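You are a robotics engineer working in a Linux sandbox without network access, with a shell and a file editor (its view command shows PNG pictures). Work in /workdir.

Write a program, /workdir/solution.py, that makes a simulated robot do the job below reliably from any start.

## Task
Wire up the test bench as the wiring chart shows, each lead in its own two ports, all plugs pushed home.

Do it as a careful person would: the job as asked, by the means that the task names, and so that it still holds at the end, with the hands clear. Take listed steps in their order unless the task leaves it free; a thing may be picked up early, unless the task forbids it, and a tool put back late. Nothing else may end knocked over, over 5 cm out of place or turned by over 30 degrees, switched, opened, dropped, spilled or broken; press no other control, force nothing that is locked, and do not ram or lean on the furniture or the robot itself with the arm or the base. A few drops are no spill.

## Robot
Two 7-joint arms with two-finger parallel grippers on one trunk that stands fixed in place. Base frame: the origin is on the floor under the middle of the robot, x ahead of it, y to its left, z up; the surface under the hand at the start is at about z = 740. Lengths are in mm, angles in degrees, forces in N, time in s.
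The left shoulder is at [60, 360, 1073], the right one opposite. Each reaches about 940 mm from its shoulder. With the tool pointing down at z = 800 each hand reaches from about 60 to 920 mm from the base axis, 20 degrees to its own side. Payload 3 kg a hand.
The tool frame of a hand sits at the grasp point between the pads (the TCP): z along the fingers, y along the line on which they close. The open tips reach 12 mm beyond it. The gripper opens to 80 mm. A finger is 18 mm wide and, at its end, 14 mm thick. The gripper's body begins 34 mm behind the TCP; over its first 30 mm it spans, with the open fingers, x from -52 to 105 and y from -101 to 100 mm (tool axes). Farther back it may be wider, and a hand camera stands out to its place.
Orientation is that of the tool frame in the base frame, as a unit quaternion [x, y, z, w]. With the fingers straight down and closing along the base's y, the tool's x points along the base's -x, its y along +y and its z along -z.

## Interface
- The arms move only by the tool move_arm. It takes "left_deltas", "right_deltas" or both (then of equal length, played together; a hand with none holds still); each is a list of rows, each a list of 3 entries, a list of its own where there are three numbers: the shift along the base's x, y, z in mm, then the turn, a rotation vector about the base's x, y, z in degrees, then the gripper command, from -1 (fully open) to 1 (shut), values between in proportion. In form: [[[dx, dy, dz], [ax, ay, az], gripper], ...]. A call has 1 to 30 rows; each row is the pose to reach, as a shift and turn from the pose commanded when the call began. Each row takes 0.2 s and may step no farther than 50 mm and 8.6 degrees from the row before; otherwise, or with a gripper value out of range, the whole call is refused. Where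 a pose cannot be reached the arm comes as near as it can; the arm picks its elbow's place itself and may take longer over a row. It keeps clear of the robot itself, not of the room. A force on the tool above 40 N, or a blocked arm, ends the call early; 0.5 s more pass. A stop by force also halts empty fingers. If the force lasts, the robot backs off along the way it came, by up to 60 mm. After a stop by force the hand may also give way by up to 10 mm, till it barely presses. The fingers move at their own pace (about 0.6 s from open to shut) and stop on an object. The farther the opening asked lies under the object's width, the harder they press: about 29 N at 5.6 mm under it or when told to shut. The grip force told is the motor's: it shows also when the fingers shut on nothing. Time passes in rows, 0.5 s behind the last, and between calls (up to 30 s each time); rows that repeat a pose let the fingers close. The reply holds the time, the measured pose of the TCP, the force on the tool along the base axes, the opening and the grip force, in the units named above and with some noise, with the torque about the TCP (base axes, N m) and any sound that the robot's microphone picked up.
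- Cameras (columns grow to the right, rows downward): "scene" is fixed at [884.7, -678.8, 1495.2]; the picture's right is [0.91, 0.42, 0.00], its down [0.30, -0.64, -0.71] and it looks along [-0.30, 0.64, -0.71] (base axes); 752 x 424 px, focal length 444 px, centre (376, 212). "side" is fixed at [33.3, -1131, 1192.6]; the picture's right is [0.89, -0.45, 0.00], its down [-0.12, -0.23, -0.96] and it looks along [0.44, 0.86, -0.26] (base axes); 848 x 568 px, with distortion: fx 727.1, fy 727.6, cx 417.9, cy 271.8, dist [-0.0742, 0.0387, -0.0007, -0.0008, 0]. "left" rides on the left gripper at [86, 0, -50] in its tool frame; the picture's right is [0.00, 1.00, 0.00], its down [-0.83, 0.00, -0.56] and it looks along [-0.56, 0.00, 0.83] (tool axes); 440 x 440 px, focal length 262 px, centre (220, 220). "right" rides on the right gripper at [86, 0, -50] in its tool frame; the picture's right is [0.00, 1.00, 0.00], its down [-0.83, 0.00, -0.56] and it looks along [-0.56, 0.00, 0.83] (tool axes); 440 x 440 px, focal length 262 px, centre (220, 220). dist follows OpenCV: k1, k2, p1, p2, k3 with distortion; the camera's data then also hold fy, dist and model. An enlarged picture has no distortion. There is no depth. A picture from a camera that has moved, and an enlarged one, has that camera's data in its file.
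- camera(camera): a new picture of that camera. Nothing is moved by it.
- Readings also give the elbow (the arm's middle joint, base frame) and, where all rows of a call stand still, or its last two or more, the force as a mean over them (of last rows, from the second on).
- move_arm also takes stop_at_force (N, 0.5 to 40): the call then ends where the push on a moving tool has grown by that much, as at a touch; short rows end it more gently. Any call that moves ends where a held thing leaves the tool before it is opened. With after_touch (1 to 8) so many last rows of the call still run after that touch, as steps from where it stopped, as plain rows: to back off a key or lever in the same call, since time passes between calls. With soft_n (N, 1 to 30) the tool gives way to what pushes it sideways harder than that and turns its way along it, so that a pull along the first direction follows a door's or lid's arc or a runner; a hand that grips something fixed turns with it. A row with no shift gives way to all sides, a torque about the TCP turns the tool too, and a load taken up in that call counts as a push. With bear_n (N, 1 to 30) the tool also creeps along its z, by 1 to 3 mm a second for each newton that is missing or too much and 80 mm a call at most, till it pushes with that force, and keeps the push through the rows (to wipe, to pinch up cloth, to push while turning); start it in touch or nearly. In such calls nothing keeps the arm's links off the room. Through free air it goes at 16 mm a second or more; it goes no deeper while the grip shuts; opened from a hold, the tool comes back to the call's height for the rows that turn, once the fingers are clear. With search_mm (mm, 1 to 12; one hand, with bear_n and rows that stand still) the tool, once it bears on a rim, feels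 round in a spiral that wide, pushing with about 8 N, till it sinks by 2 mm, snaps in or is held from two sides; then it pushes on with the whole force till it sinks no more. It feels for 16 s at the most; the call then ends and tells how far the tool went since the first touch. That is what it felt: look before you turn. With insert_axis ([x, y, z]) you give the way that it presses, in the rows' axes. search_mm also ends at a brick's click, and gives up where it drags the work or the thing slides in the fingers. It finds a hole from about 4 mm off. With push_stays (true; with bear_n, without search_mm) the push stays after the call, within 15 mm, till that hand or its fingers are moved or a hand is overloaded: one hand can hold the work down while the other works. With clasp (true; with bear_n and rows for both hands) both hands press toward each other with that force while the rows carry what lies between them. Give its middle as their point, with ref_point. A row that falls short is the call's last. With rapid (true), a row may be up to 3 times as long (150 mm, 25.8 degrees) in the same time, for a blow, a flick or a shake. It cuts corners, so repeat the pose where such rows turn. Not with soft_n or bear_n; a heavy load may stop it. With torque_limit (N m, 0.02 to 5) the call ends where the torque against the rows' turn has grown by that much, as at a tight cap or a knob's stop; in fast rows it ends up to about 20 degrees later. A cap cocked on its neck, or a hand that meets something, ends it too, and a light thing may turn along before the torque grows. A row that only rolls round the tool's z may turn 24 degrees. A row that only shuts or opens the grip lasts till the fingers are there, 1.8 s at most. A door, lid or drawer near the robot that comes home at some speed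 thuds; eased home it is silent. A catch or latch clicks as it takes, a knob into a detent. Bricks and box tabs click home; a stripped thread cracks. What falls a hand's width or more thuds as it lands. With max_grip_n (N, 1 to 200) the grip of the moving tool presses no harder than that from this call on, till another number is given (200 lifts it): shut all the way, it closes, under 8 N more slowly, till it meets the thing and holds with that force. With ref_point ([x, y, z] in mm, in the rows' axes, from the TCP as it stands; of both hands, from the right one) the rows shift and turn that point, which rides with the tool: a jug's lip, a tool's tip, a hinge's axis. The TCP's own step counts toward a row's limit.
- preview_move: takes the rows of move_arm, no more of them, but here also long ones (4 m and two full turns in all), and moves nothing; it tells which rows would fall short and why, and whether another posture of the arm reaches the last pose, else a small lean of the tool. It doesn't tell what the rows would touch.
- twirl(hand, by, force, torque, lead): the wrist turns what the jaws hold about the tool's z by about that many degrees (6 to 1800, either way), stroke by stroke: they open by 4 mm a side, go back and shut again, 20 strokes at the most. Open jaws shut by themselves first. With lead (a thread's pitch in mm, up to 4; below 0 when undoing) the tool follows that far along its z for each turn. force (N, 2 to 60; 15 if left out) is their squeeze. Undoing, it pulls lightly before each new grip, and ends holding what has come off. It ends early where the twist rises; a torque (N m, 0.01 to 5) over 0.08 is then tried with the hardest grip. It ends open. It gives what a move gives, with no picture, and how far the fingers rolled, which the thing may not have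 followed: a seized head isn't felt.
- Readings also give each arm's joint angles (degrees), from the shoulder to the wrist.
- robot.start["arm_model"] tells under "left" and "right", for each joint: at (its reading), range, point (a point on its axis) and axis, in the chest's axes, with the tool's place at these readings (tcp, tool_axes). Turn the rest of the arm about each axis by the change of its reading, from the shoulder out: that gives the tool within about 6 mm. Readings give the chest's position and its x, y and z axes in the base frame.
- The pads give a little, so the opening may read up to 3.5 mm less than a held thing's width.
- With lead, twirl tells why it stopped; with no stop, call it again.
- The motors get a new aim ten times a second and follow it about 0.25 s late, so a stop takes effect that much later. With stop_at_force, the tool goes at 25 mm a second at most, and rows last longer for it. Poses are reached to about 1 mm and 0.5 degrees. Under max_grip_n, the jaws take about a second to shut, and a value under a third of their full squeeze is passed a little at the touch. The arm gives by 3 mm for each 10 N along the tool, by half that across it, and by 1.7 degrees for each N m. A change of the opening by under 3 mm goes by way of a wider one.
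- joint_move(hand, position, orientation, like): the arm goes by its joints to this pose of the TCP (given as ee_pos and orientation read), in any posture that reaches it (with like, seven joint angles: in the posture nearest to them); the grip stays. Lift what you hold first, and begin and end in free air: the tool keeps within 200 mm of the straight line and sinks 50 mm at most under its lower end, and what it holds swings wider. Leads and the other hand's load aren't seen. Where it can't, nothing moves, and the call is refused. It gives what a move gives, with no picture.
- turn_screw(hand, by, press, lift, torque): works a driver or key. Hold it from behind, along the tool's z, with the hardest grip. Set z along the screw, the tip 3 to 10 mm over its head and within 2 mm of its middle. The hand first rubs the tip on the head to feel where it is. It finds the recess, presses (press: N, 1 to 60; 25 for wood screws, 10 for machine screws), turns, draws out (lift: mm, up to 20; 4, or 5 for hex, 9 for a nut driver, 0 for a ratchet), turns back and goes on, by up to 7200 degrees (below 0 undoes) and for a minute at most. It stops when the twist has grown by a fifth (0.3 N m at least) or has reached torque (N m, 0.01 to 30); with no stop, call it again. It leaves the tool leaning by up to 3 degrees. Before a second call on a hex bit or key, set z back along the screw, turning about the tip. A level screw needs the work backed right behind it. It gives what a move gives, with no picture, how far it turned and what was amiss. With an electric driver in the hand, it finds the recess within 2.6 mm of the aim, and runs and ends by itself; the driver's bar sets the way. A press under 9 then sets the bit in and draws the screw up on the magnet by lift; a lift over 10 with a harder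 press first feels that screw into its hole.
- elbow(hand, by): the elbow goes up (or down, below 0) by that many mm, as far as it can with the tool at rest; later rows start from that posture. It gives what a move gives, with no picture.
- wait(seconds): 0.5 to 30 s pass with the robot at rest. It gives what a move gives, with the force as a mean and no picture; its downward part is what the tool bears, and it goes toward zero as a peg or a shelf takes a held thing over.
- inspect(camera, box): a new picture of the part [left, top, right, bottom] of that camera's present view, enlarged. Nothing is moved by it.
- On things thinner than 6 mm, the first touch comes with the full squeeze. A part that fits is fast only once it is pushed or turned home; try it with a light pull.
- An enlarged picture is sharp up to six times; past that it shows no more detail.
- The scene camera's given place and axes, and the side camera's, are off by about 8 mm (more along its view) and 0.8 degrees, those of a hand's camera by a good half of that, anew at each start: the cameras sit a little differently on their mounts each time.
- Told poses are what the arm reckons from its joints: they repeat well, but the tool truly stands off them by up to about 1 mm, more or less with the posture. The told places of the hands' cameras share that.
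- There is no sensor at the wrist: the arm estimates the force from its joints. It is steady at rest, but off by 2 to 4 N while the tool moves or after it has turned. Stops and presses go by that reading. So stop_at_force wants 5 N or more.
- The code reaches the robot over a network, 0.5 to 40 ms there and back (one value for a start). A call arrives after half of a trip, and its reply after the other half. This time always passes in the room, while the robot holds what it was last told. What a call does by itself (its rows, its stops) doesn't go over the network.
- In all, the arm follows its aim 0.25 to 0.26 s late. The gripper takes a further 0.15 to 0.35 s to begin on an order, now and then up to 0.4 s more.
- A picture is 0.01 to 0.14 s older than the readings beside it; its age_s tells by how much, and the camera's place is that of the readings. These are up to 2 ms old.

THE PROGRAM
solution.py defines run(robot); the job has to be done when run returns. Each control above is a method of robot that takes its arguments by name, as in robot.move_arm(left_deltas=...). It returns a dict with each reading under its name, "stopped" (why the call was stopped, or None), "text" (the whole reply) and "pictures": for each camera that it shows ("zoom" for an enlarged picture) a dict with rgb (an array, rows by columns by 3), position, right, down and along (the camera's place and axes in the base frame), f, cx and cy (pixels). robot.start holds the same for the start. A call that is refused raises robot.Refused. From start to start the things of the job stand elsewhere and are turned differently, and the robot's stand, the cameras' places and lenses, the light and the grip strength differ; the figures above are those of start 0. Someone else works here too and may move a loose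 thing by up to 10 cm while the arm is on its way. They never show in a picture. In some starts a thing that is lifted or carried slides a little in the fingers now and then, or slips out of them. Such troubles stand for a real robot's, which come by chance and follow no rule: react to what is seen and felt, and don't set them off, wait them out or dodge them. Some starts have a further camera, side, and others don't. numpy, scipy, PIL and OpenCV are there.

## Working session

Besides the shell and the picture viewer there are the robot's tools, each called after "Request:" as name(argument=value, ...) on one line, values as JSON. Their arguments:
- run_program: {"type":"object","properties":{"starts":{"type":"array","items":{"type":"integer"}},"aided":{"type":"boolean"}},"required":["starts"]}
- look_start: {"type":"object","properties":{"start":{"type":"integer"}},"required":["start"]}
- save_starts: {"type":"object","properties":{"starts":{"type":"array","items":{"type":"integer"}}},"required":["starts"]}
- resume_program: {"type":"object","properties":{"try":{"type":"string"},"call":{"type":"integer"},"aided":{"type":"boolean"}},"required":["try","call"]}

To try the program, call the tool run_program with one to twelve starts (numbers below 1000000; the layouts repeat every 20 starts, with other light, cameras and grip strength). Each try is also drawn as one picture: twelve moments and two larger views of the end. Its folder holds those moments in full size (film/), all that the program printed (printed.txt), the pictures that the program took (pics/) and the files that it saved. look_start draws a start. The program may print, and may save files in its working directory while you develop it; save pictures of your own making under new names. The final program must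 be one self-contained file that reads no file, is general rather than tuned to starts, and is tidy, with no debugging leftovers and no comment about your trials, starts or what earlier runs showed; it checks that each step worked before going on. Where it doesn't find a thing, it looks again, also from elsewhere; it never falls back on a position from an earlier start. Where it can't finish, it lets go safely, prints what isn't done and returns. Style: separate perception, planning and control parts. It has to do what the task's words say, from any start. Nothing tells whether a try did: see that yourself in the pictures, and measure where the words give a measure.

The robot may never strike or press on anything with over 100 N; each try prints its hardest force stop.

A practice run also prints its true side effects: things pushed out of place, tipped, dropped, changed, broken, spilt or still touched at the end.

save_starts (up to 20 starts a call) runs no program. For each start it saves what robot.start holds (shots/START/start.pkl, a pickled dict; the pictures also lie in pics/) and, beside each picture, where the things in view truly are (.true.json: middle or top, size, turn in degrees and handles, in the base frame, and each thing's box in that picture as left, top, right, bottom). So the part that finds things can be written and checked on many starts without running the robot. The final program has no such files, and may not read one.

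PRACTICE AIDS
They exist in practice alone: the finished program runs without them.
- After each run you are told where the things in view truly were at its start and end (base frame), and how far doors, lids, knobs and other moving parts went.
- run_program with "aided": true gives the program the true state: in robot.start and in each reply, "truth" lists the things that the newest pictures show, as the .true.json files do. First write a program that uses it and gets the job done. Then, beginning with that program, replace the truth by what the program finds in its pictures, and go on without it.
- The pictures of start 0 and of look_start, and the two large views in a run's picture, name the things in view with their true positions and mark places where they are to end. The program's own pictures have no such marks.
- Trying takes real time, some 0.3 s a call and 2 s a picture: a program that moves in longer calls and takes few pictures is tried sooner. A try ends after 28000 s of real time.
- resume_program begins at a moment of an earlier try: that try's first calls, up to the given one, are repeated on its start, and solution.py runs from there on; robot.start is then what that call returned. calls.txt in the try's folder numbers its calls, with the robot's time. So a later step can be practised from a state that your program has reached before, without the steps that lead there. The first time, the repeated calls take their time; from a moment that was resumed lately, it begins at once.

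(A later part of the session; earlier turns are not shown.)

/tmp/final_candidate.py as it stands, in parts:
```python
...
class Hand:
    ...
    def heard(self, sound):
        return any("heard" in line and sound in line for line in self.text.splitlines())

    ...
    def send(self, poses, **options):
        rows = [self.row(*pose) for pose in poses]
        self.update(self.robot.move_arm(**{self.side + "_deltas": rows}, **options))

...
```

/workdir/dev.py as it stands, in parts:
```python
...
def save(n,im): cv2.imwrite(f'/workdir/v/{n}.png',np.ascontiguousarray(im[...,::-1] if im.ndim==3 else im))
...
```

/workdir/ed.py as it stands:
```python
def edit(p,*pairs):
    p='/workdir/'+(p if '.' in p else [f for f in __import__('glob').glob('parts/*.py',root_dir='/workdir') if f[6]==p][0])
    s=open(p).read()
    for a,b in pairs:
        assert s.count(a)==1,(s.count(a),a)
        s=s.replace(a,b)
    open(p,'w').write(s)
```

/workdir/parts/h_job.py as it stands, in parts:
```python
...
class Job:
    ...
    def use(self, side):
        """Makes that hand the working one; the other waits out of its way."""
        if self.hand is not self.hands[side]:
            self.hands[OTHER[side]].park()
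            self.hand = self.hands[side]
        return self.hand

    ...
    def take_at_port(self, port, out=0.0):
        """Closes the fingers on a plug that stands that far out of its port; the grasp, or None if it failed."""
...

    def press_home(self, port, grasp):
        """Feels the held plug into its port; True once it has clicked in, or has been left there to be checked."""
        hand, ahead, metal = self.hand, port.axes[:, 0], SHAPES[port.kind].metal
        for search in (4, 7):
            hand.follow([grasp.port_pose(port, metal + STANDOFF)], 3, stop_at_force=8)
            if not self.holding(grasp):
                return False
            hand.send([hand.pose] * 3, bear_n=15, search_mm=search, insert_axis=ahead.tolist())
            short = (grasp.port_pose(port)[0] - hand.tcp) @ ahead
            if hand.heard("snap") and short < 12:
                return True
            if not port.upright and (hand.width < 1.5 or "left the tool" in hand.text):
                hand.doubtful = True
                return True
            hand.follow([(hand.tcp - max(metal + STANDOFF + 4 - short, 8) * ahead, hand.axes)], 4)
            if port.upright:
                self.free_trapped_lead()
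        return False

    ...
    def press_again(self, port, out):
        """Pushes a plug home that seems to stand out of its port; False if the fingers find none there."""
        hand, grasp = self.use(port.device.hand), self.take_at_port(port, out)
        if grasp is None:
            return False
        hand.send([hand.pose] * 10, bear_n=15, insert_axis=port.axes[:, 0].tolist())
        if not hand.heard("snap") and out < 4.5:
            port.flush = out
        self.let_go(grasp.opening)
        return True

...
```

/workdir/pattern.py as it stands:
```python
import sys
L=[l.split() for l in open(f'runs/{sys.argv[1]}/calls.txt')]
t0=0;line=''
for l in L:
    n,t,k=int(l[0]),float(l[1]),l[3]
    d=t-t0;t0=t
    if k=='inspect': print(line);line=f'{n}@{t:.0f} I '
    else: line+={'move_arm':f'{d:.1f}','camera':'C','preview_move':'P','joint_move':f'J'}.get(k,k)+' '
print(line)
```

View /workdir/v/e1.png

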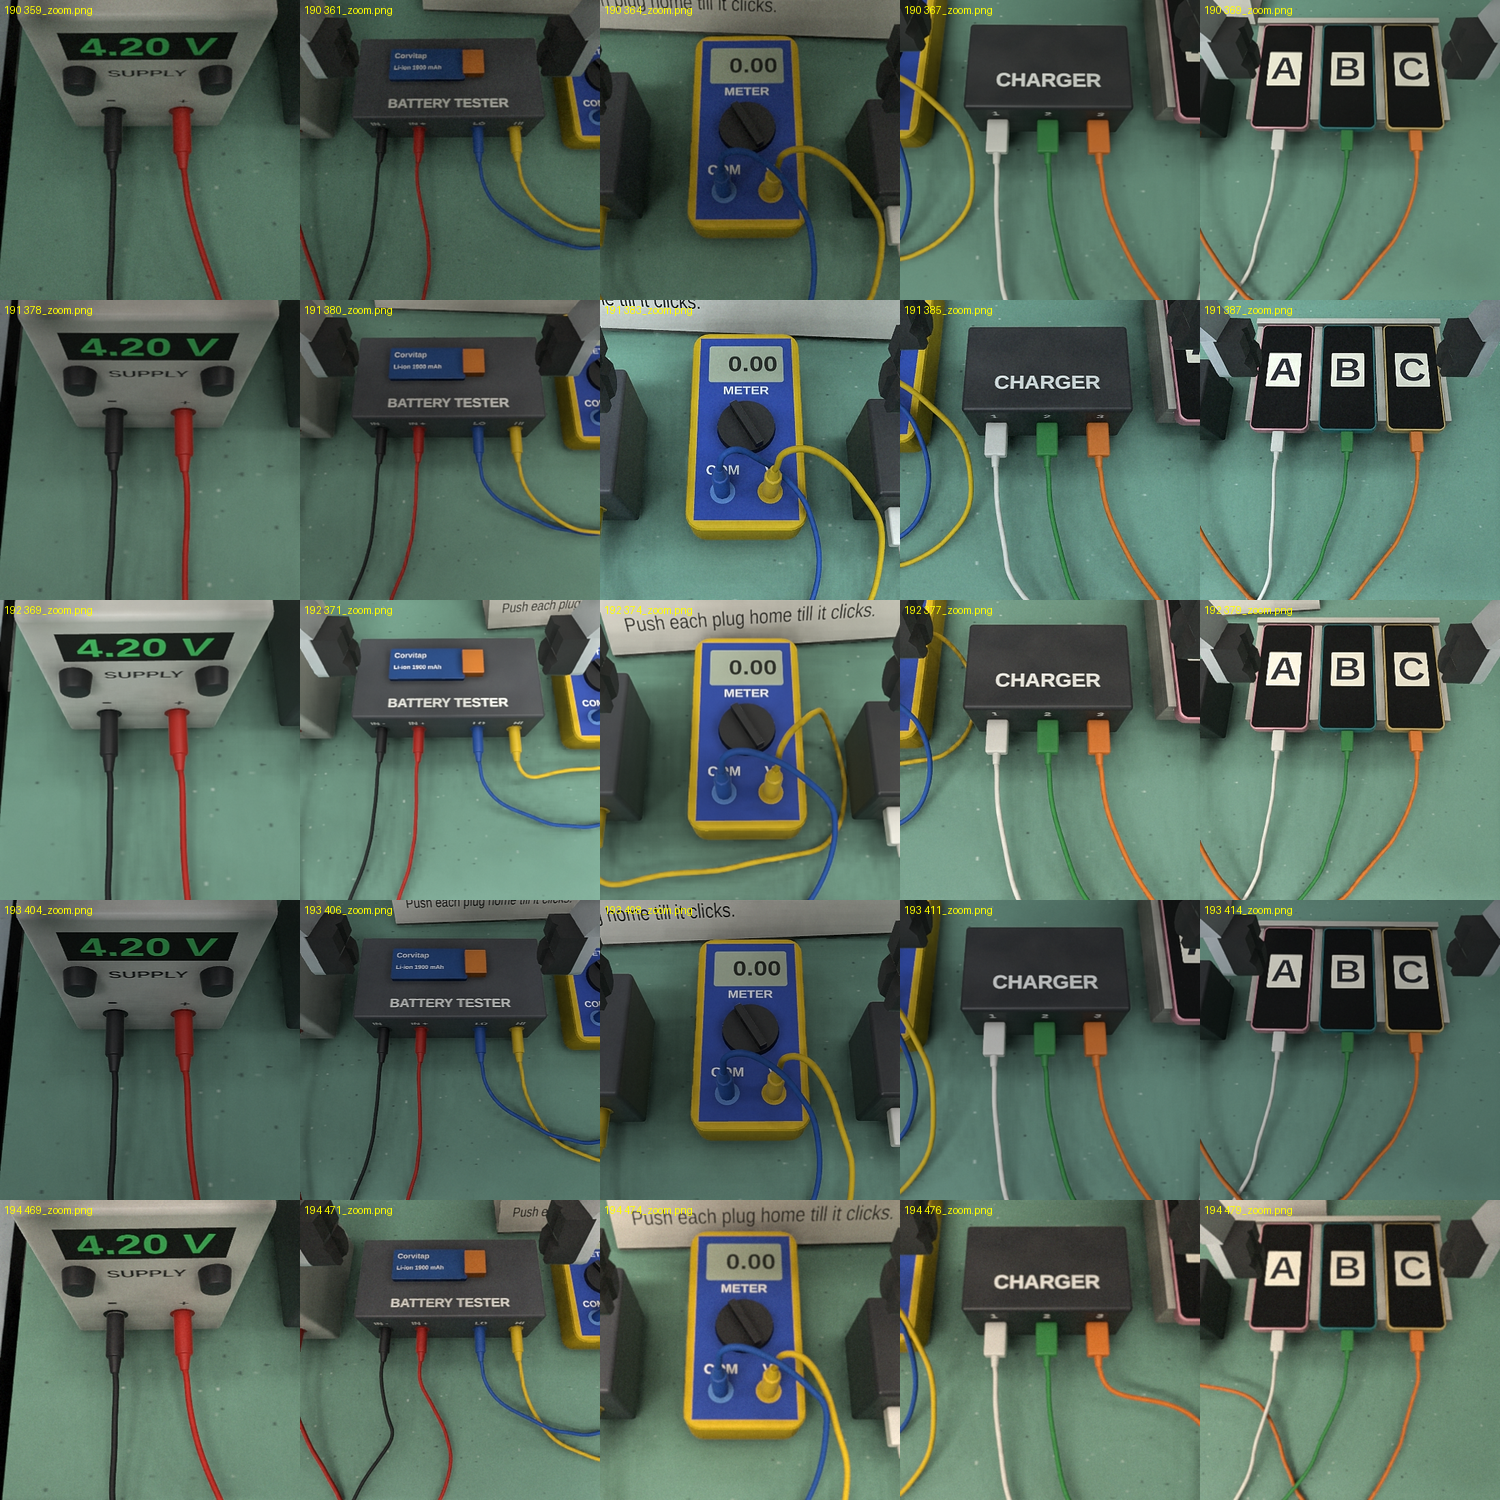

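View /workdir/v/e2.png

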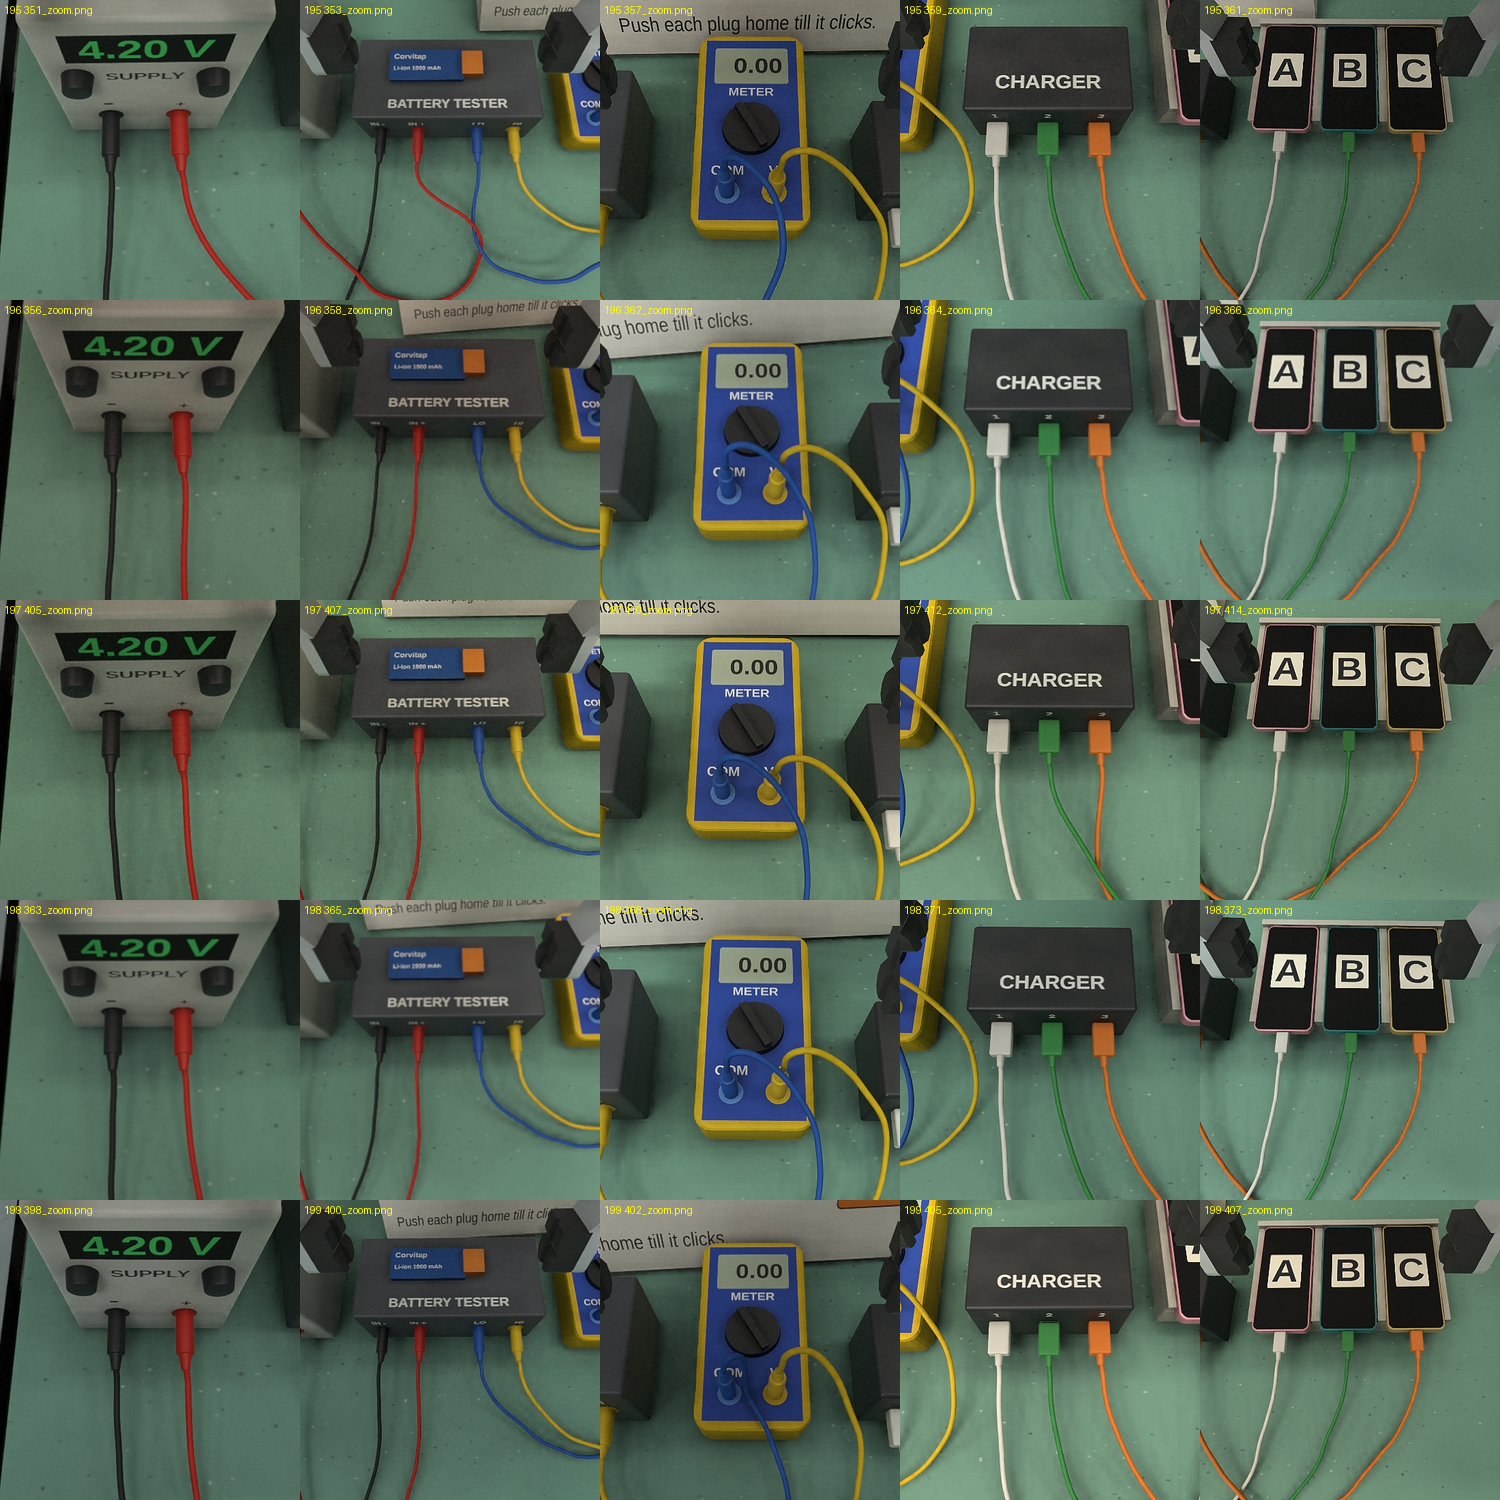

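```bash
cd /workdir && python3 - <<'EOF'
from PIL import Image
import numpy as np
def crop(p,box): return np.array(Image.open(p).convert('RGB').rotate(180).crop(box).resize((600,400),Image.BICUBIC))
im=Image.open('runs/036_start194/pics/469_zoom.png');print(im.size)
s=im.size[0]/300
b1=tuple(int(v*s) for v in (85,90,205,170));b2=tuple(int(v*s) for v in (55,105,145,165))
a=np.hstack([crop('runs/036_start194/pics/469_zoom.png',b1),crop('runs/036_start198/pics/363_zoom.png',b1)])
b=np.hstack([crop('runs/036_start191/pics/380_zoom.png',b2),crop('runs/036_start190/pics/361_zoom.png',b2)])
Image.fromarray(np.vstack([a,b])).save('v/a.png')
EOF
python3 pattern.py 036_start194 | tail -n +11; echo; python3 pattern.py 036_start191 | tail -n +11; ls -d runs/*/dbg.pkl | sed 's/_start.*//' | uniq -c
```

```text
(440, 440)
32@49 I 3.2 C 3.1 C 4.1 4.3 C 3.0 C 3.8 
43@71 I P 2.4 1.7 1.1 1.1 2.6 1.5 4.7 1.3 1.1 1.0 1.9 C 3.1 
58@95 I 3.3 2.0 1.1 1.3 2.2 1.7 1.1 1.1 1.1 1.7 C 2.6 
71@114 I P 2.1 1.8 1.1 1.1 2.3 1.5 4.7 1.2 1.1 1.1 1.7 C 3.0 J 2.1 
88@142 I P 2.3 1.7 1.1 1.1 3.1 1.5 10.8 0.9 1.1 1.1 2.2 C 2.6 
103@172 I P 2.3 1.9 1.1 1.1 2.7 1.6 4.3 1.5 1.1 1.1 2.3 C 2.3 J 2.0 
120@201 I 2.0 
122@203 I 3.1 1.7 1.1 1.3 3.4 2.0 1.3 1.1 1.1 3.1 C 2.4 
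135@225 I 3.4 1.9 1.1 1.3 1.8 1.7 1.4 1.1 1.2 2.9 C 2.1 J 1.7 
150@250 I P 2.9 2.0 1.1 1.1 2.7 1.3 4.8 1.2 1.1 0.9 2.3 C 2.4 
165@274 I 4.1 1.7 1.2 1.3 3.3 1.7 1.5 1.1 1.1 1.9 C 2.5 J 1.9 
180@300 I P 1.7 1.8 0.9 1.1 2.3 1.6 4.3 1.1 1.1 1.1 2.5 C 2.5 J 2.9 2.7 
198@332 I 3.2 1.9 1.3 1.3 2.8 1.7 1.4 1.1 1.1 1.7 C 3.4 
211@353 I P 2.8 1.7 0.9 1.1 2.8 1.5 4.0 1.3 1.1 0.9 2.2 C 3.8 
226@378 I P 2.1 1.7 1.3 1.2 2.3 1.5 4.1 1.1 1.1 0.9 1.9 C 2.5 
241@401 I 3.3 1.9 0.9 1.3 3.2 1.7 1.4 1.1 1.1 1.9 C 2.8 
254@422 I 3.9 1.7 0.9 1.3 2.8 1.9 1.4 1.1 1.2 1.9 C 2.5 
267@443 I P 2.1 1.9 1.1 1.2 2.9 1.5 3.8 1.2 1.1 0.9 2.1 C 2.7 
282@466 I P 2.5 1.7 1.1 1.2 3.1 1.5 3.6 1.3 1.1 0.9 2.2 C 2.9 
297@490 I P 2.7 1.7 0.9 1.1 4.2 1.5 9.4 1.1 1.1 0.9 2.2 C 2.6 
312@519 I 1.8 C 2.3 
316@523 I 2.4 
318@526 I 4.0 1.7 1.1 1.3 2.3 1.7 1.1 1.1 1.1 3.6 C 2.2 
331@547 I P 2.7 1.9 1.1 1.2 2.9 1.5 3.7 1.1 1.1 0.9 1.9 C 2.6 4.3 
347@574 I 3.5 2.0 1.1 1.3 2.6 1.7 1.1 1.1 1.1 1.8 C 2.7 J 2.7 
362@600 I P 1.9 1.7 1.1 1.1 5.4 5.5 1.5 4.4 1.1 1.1 0.9 6.2 1.8 1.8 C 2.8 J 2.7 
382@645 I 2.1 
384@647 I 3.4 1.9 1.3 1.3 2.5 1.7 1.1 1.1 1.1 2.1 C 2.7 J 2.7 
399@673 I P 2.1 2.0 1.1 1.1 5.6 4.3 1.5 4.2 1.2 1.1 0.9 6.1 1.7 1.7 C 2.9 J 1.8 
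419@717 I 3.3 
421@720 I 5.5 4.1 
424@730 I 1.9 
426@732 I 3.6 
428@735 I 5.0 1.1 

32@49 I 3.3 C 2.8 C 4.1 4.5 C 3.1 C 2.4 J 1.9 
45@74 I P 1.8 1.7 1.1 1.2 2.1 1.5 4.5 1.1 1.1 1.1 2.2 C 3.4 
60@98 I P 1.9 1.7 1.2 1.1 2.5 1.5 4.7 1.3 1.1 1.2 2.3 C 2.7 
75@123 I P 1.8 1.7 0.7 1.1 1.1 2.6 1.5 7.9 1.1 1.1 1.1 2.3 C 1.8 J 2.3 
93@155 I P 2.5 1.7 1.2 1.1 2.3 1.5 8.1 1.5 1.1 0.9 2.3 C 2.7 
108@182 I 4.1 1.9 1.1 1.3 2.8 1.7 1.1 1.1 1.3 1.7 C 2.8 
121@204 I P 2.3 1.9 1.0 1.1 1.1 2.1 1.6 4.9 1.4 1.1 1.0 2.1 C 2.7 
137@228 I 2.8 2.0 1.1 1.3 2.1 1.8 0.9 1.1 1.1 1.7 C 2.4 
150@247 I P 2.3 2.0 0.9 1.1 2.6 1.5 4.9 1.1 1.2 1.1 1.9 C 4.5 2.9 
166@275 I P 2.3 1.8 1.1 1.1 2.9 1.6 3.4 1.1 1.1 1.0 1.7 C 3.0 
181@298 I P 2.5 2.1 1.1 1.1 3.2 1.5 3.4 1.3 1.1 1.0 2.3 C 3.1 
196@323 I P 2.6 1.7 1.3 1.1 2.4 1.5 3.9 1.2 1.1 0.9 2.1 C 3.1 
211@347 I P 2.3 1.7 1.2 1.1 2.9 1.5 3.8 1.4 1.1 1.0 2.1 C 2.8 
226@370 I P 2.6 1.9 1.3 1.2 3.5 1.5 3.7 1.3 1.2 0.9 2.3 C 2.8 
241@395 I P 2.1 1.7 0.7 1.1 1.1 1.2 2.1 C 2.5 
252@409 I 2.9 2.2 0.7 1.1 1.3 1.1 1.2 1.7 C 2.5 
263@424 I 3.0 
265@427 I 3.5 1.9 1.1 1.3 2.9 1.7 1.1 1.1 1.2 1.9 C 2.4 
278@447 I P 3.1 2.0 1.1 1.1 3.4 1.3 3.7 1.1 1.1 1.0 1.9 C 4.1 3.1 J 2.8 
296@482 I P 1.7 1.8 1.1 1.1 5.4 3.5 1.6 4.1 1.3 1.1 1.0 6.1 1.7 1.7 C 2.1 
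314@518 I P 2.5 1.7 1.0 1.1 5.8 4.1 1.6 4.2 1.3 1.2 0.9 6.1 1.7 1.7 C 2.7 J 1.9 
334@561 I 4.9 
336@566 I 7.2 4.3 
339@578 I 1.8 
341@580 I 6.0 
343@586 I 6.0 1.1 
      1 runs/011
      6 runs/013
     12 runs/014
     12 runs/015
     12 runs/016
     12 runs/017
      1 runs/018
      1 runs/019
      1 runs/020
     12 runs/021
     12 runs/024
      2 runs/027
```

View /workdir/v/a.png

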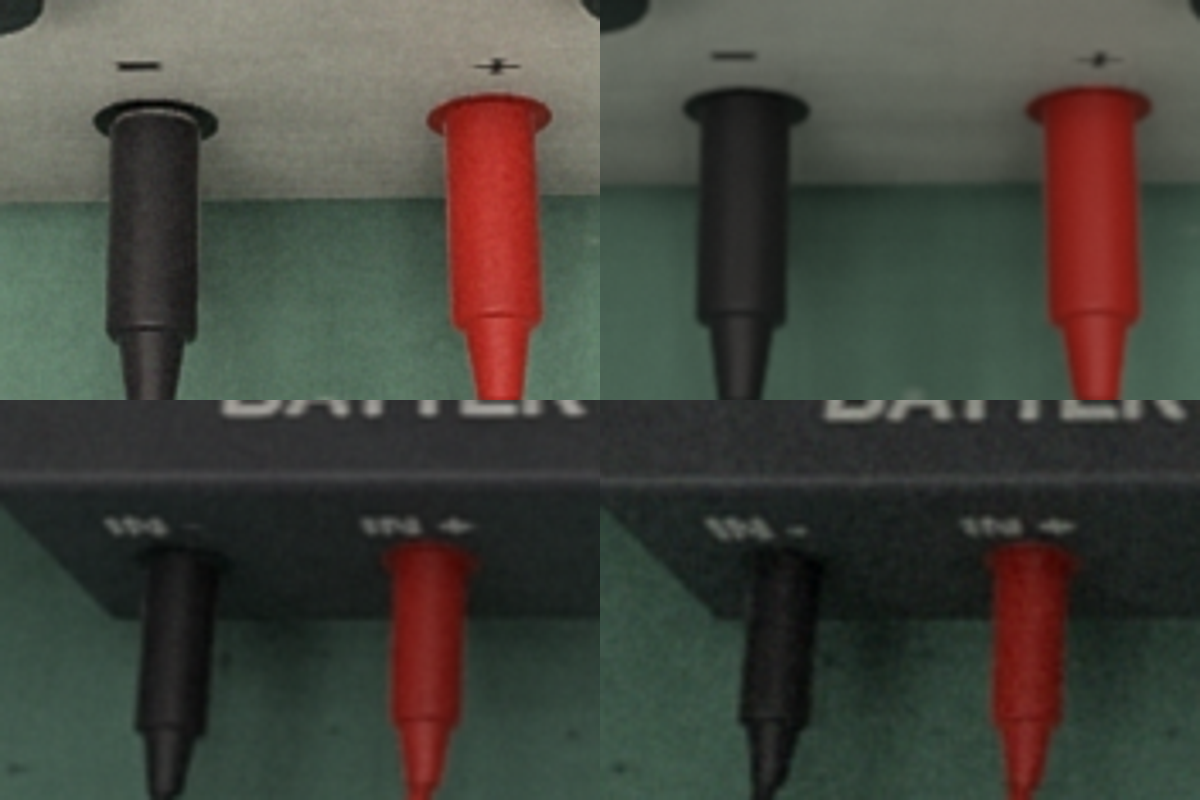

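```bash
cd /workdir && cat > solution.py <<'EOF'
def show(tag, reply):
    print(tag, reply["left_ee_pos"], reply["left_wrist_force"], reply["left_width"],
          [l[:110] for l in reply["text"].splitlines() if "heard" in l or "stopped" in l or "went" in l or "mean" in l and "left" in l])
def truth(robot):
    r = robot.camera(camera="left")
    print("   ", [(t["name"], t.get("centre"), t.get("tilt")) for t in r.get("truth", []) if t["name"] == "black plug"])
def run(robot):
    show("at click", robot.start)
    truth(robot)
    still = [[[0, 0, 0], [0, 0, 0], 1]]
    for n in (4, 4):
        show("pressed", robot.move_arm(left_deltas=still * n, bear_n=15, insert_axis=[1, 0, 0]))
        truth(robot)
    show("opened", robot.move_arm(left_deltas=[[[0, 0, 0], [0, 0, 0], 1 - 18 / 40]]))
    truth(robot)
EOF
```

```text
(no output)
```

Request:
resume_program(try="036_start194", call=96, aided=true)

```text
start 194: the program ran to its end; ended at 170 s after 7 calls; force stops 0; side effects: none; picture: runs/037_start194/film.png
truly, at the start (base frame, mm): black lead middle [377.0, 207.0, 744.0]; black plug middle [461.0, 297.0, 745.0], turned -57.0 degrees; black plug middle [488.0, 252.0, 745.0], turned -52.0 degrees; red lead middle [480.0, 194.0, 743.0]; red plug middle [567.0, 278.0, 745.0], turned -59.0 degrees; red plug middle [595.0, 234.0, 745.0], turned -59.0 degrees; blue lead middle [383.0, 42.0, 744.0]; blue plug middle [490.0, 100.0, 745.0], turned -73.0 degrees; blue plug middle [504.0, 51.0, 745.0], turned -74.0 degrees; yellow lead middle [443.0, 16.0, 743.0]; yellow plug middle [563.0, 6.0, 745.0], turned -107.0 degrees; yellow plug middle [548.0, -44.0, 745.0], turned -107.0 degrees; white lead middle [463.0, -107.0, 742.0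]; white plug middle [573.0, -150.0, 744.0], turned -124.0 degrees; white plug middle [544.0, -193.0, 743.0], turned -124.0 degrees; green lead middle [382.0, -306.0, 742.0]
truly, at the end (base frame, mm): black lead middle [446.0, 310.0, 748.0]; black plug middle [608.0, 320.0, 770.0], turned -90.0 degrees; black plug middle [498.0, 251.0, 746.0], turned -80.0 degrees; red lead middle [480.0, 194.0, 743.0]; red plug middle [567.0, 278.0, 746.0], turned -58.0 degrees; red plug middle [595.0, 234.0, 745.0], turned -59.0 degrees; blue lead middle [456.0, 101.0, 751.0]; blue plug middle [607.0, 90.0, 770.0], turned -90.0 degrees; blue plug middle [489.0, -13.0, 746.0], turned -135.0 degrees; yellow lead middle [464.0, 27.0, 749.0]; yellow plug middle [607.0, 52.0, 770.0], turned -90.0 degrees; yellow plug middle [548.0, -45.0, 746.0], turned -105.0 degrees; white lead middle [463.0, -107.0, 742.0]; white plug middle [573.0, -150.0, 744.0], turned -124.0 degrees; white plug middle [544.0, -193.0, 743.0], turned -124.0 degrees; green lead middle [382.0, -306.0, 742.0]
at click [599.4, 320.5, 780.8] [2.3, -0.8, -0.8] 9.7 ['left_mean force: [-5.41, -1.86, 0.32]', 'the left tool went since the first touch: [5.5, 0.9, 0.5]', 'heard: snap', 'stopped in row 3 (left hand): it sank and bears again, or is held from two sides; the commanded pose is now th']
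    [('black plug', [606.0, 320.0, 770.0], 89), ('black plug', [498.0, 251.0, 746.0], 90)]
pressed [600.9, 320.2, 780.4] [-15.7, -0.5, 1.4] 9.7 ['left_mean force: [-13.01, -0.64, 1.51]']
    [('black plug', [608.0, 320.0, 770.0], 90), ('black plug', [498.0, 251.0, 746.0], 90)]
pressed [600.9, 320.2, 780.4] [-14.9, -0.6, 0.5] 9.7 ['left_mean force: [-14.86, -0.34, 1.04]']
    [('black plug', [608.0, 320.0, 770.0], 90), ('black plug', [498.0, 251.0, 746.0], 90)]
opened [600.9, 320.2, 780.5] [2.1, -0.5, -0.9] 17.6 ['left_mean force: [2.04, -0.34, -0.85]']
    [('black plug', [608.0, 320.0, 770.0], 90), ('black plug', [498.0, 251.0, 746.0], 90)]
```

```bash
cd /workdir && python3 - <<'EOF'
from ed import edit
edit('parts/h_job.py',
 ('''    def press_home(self, port, grasp):
''','''    def push(self, port, rows):
        """Bears on the held plug along its port's axis; the click comes a little before the plug is all the way in."""
        self.hand.send([self.hand.pose] * rows, bear_n=15, insert_axis=port.axes[:, 0].tolist())

    def press_home(self, port, grasp):
'''),
 ('''            if hand.heard("snap") and short < 12:
                return True
''','''            if hand.heard("snap") and short < 12:
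                self.push(port, 4)
                return True
'''),
 ('''        hand, grasp = self.use(port.device.hand), self.take_at_port(port, out)
        if grasp is None:
            return False
        hand.send([hand.pose] * 10, bear_n=15, insert_axis=port.axes[:, 0].tolist())
        if not hand.heard("snap") and out < 4.5:
''','''        grasp = self.take_at_port(port, out)
        if grasp is None:
            return False
        self.push(port, 10)
        if not self.hand.heard("snap") and out < 4.5:
'''))
EOF
./build.sh final && cp solution.py /tmp/final_candidate.py && rm -rf parts_v10 && cp -r parts parts_v10; awk 'length>120' solution.py | wc -l; diff -r parts parts_v9
```

```text
1872 solution.py
0
diff -r parts/h_job.py parts_v9/h_job.py
208,211d207
<     def push(self, port, rows):
<         """Bears on the held plug along its port's axis; the click comes a little before the plug is all the way in."""
<         self.hand.send([self.hand.pose] * rows, bear_n=15, insert_axis=port.axes[:, 0].tolist())
< 
222d217
<                 self.push(port, 4)
300c295
<         grasp = self.take_at_port(port, out)
---
>         hand, grasp = self.use(port.device.hand), self.take_at_port(port, out)
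303,304c298,299
<         self.push(port, 10)
<         if not self.hand.heard("snap") and out < 4.5:
---
>         hand.send([hand.pose] * 10, bear_n=15, insert_axis=port.axes[:, 0].tolist())
>         if not hand.heard("snap") and out < 4.5:
```

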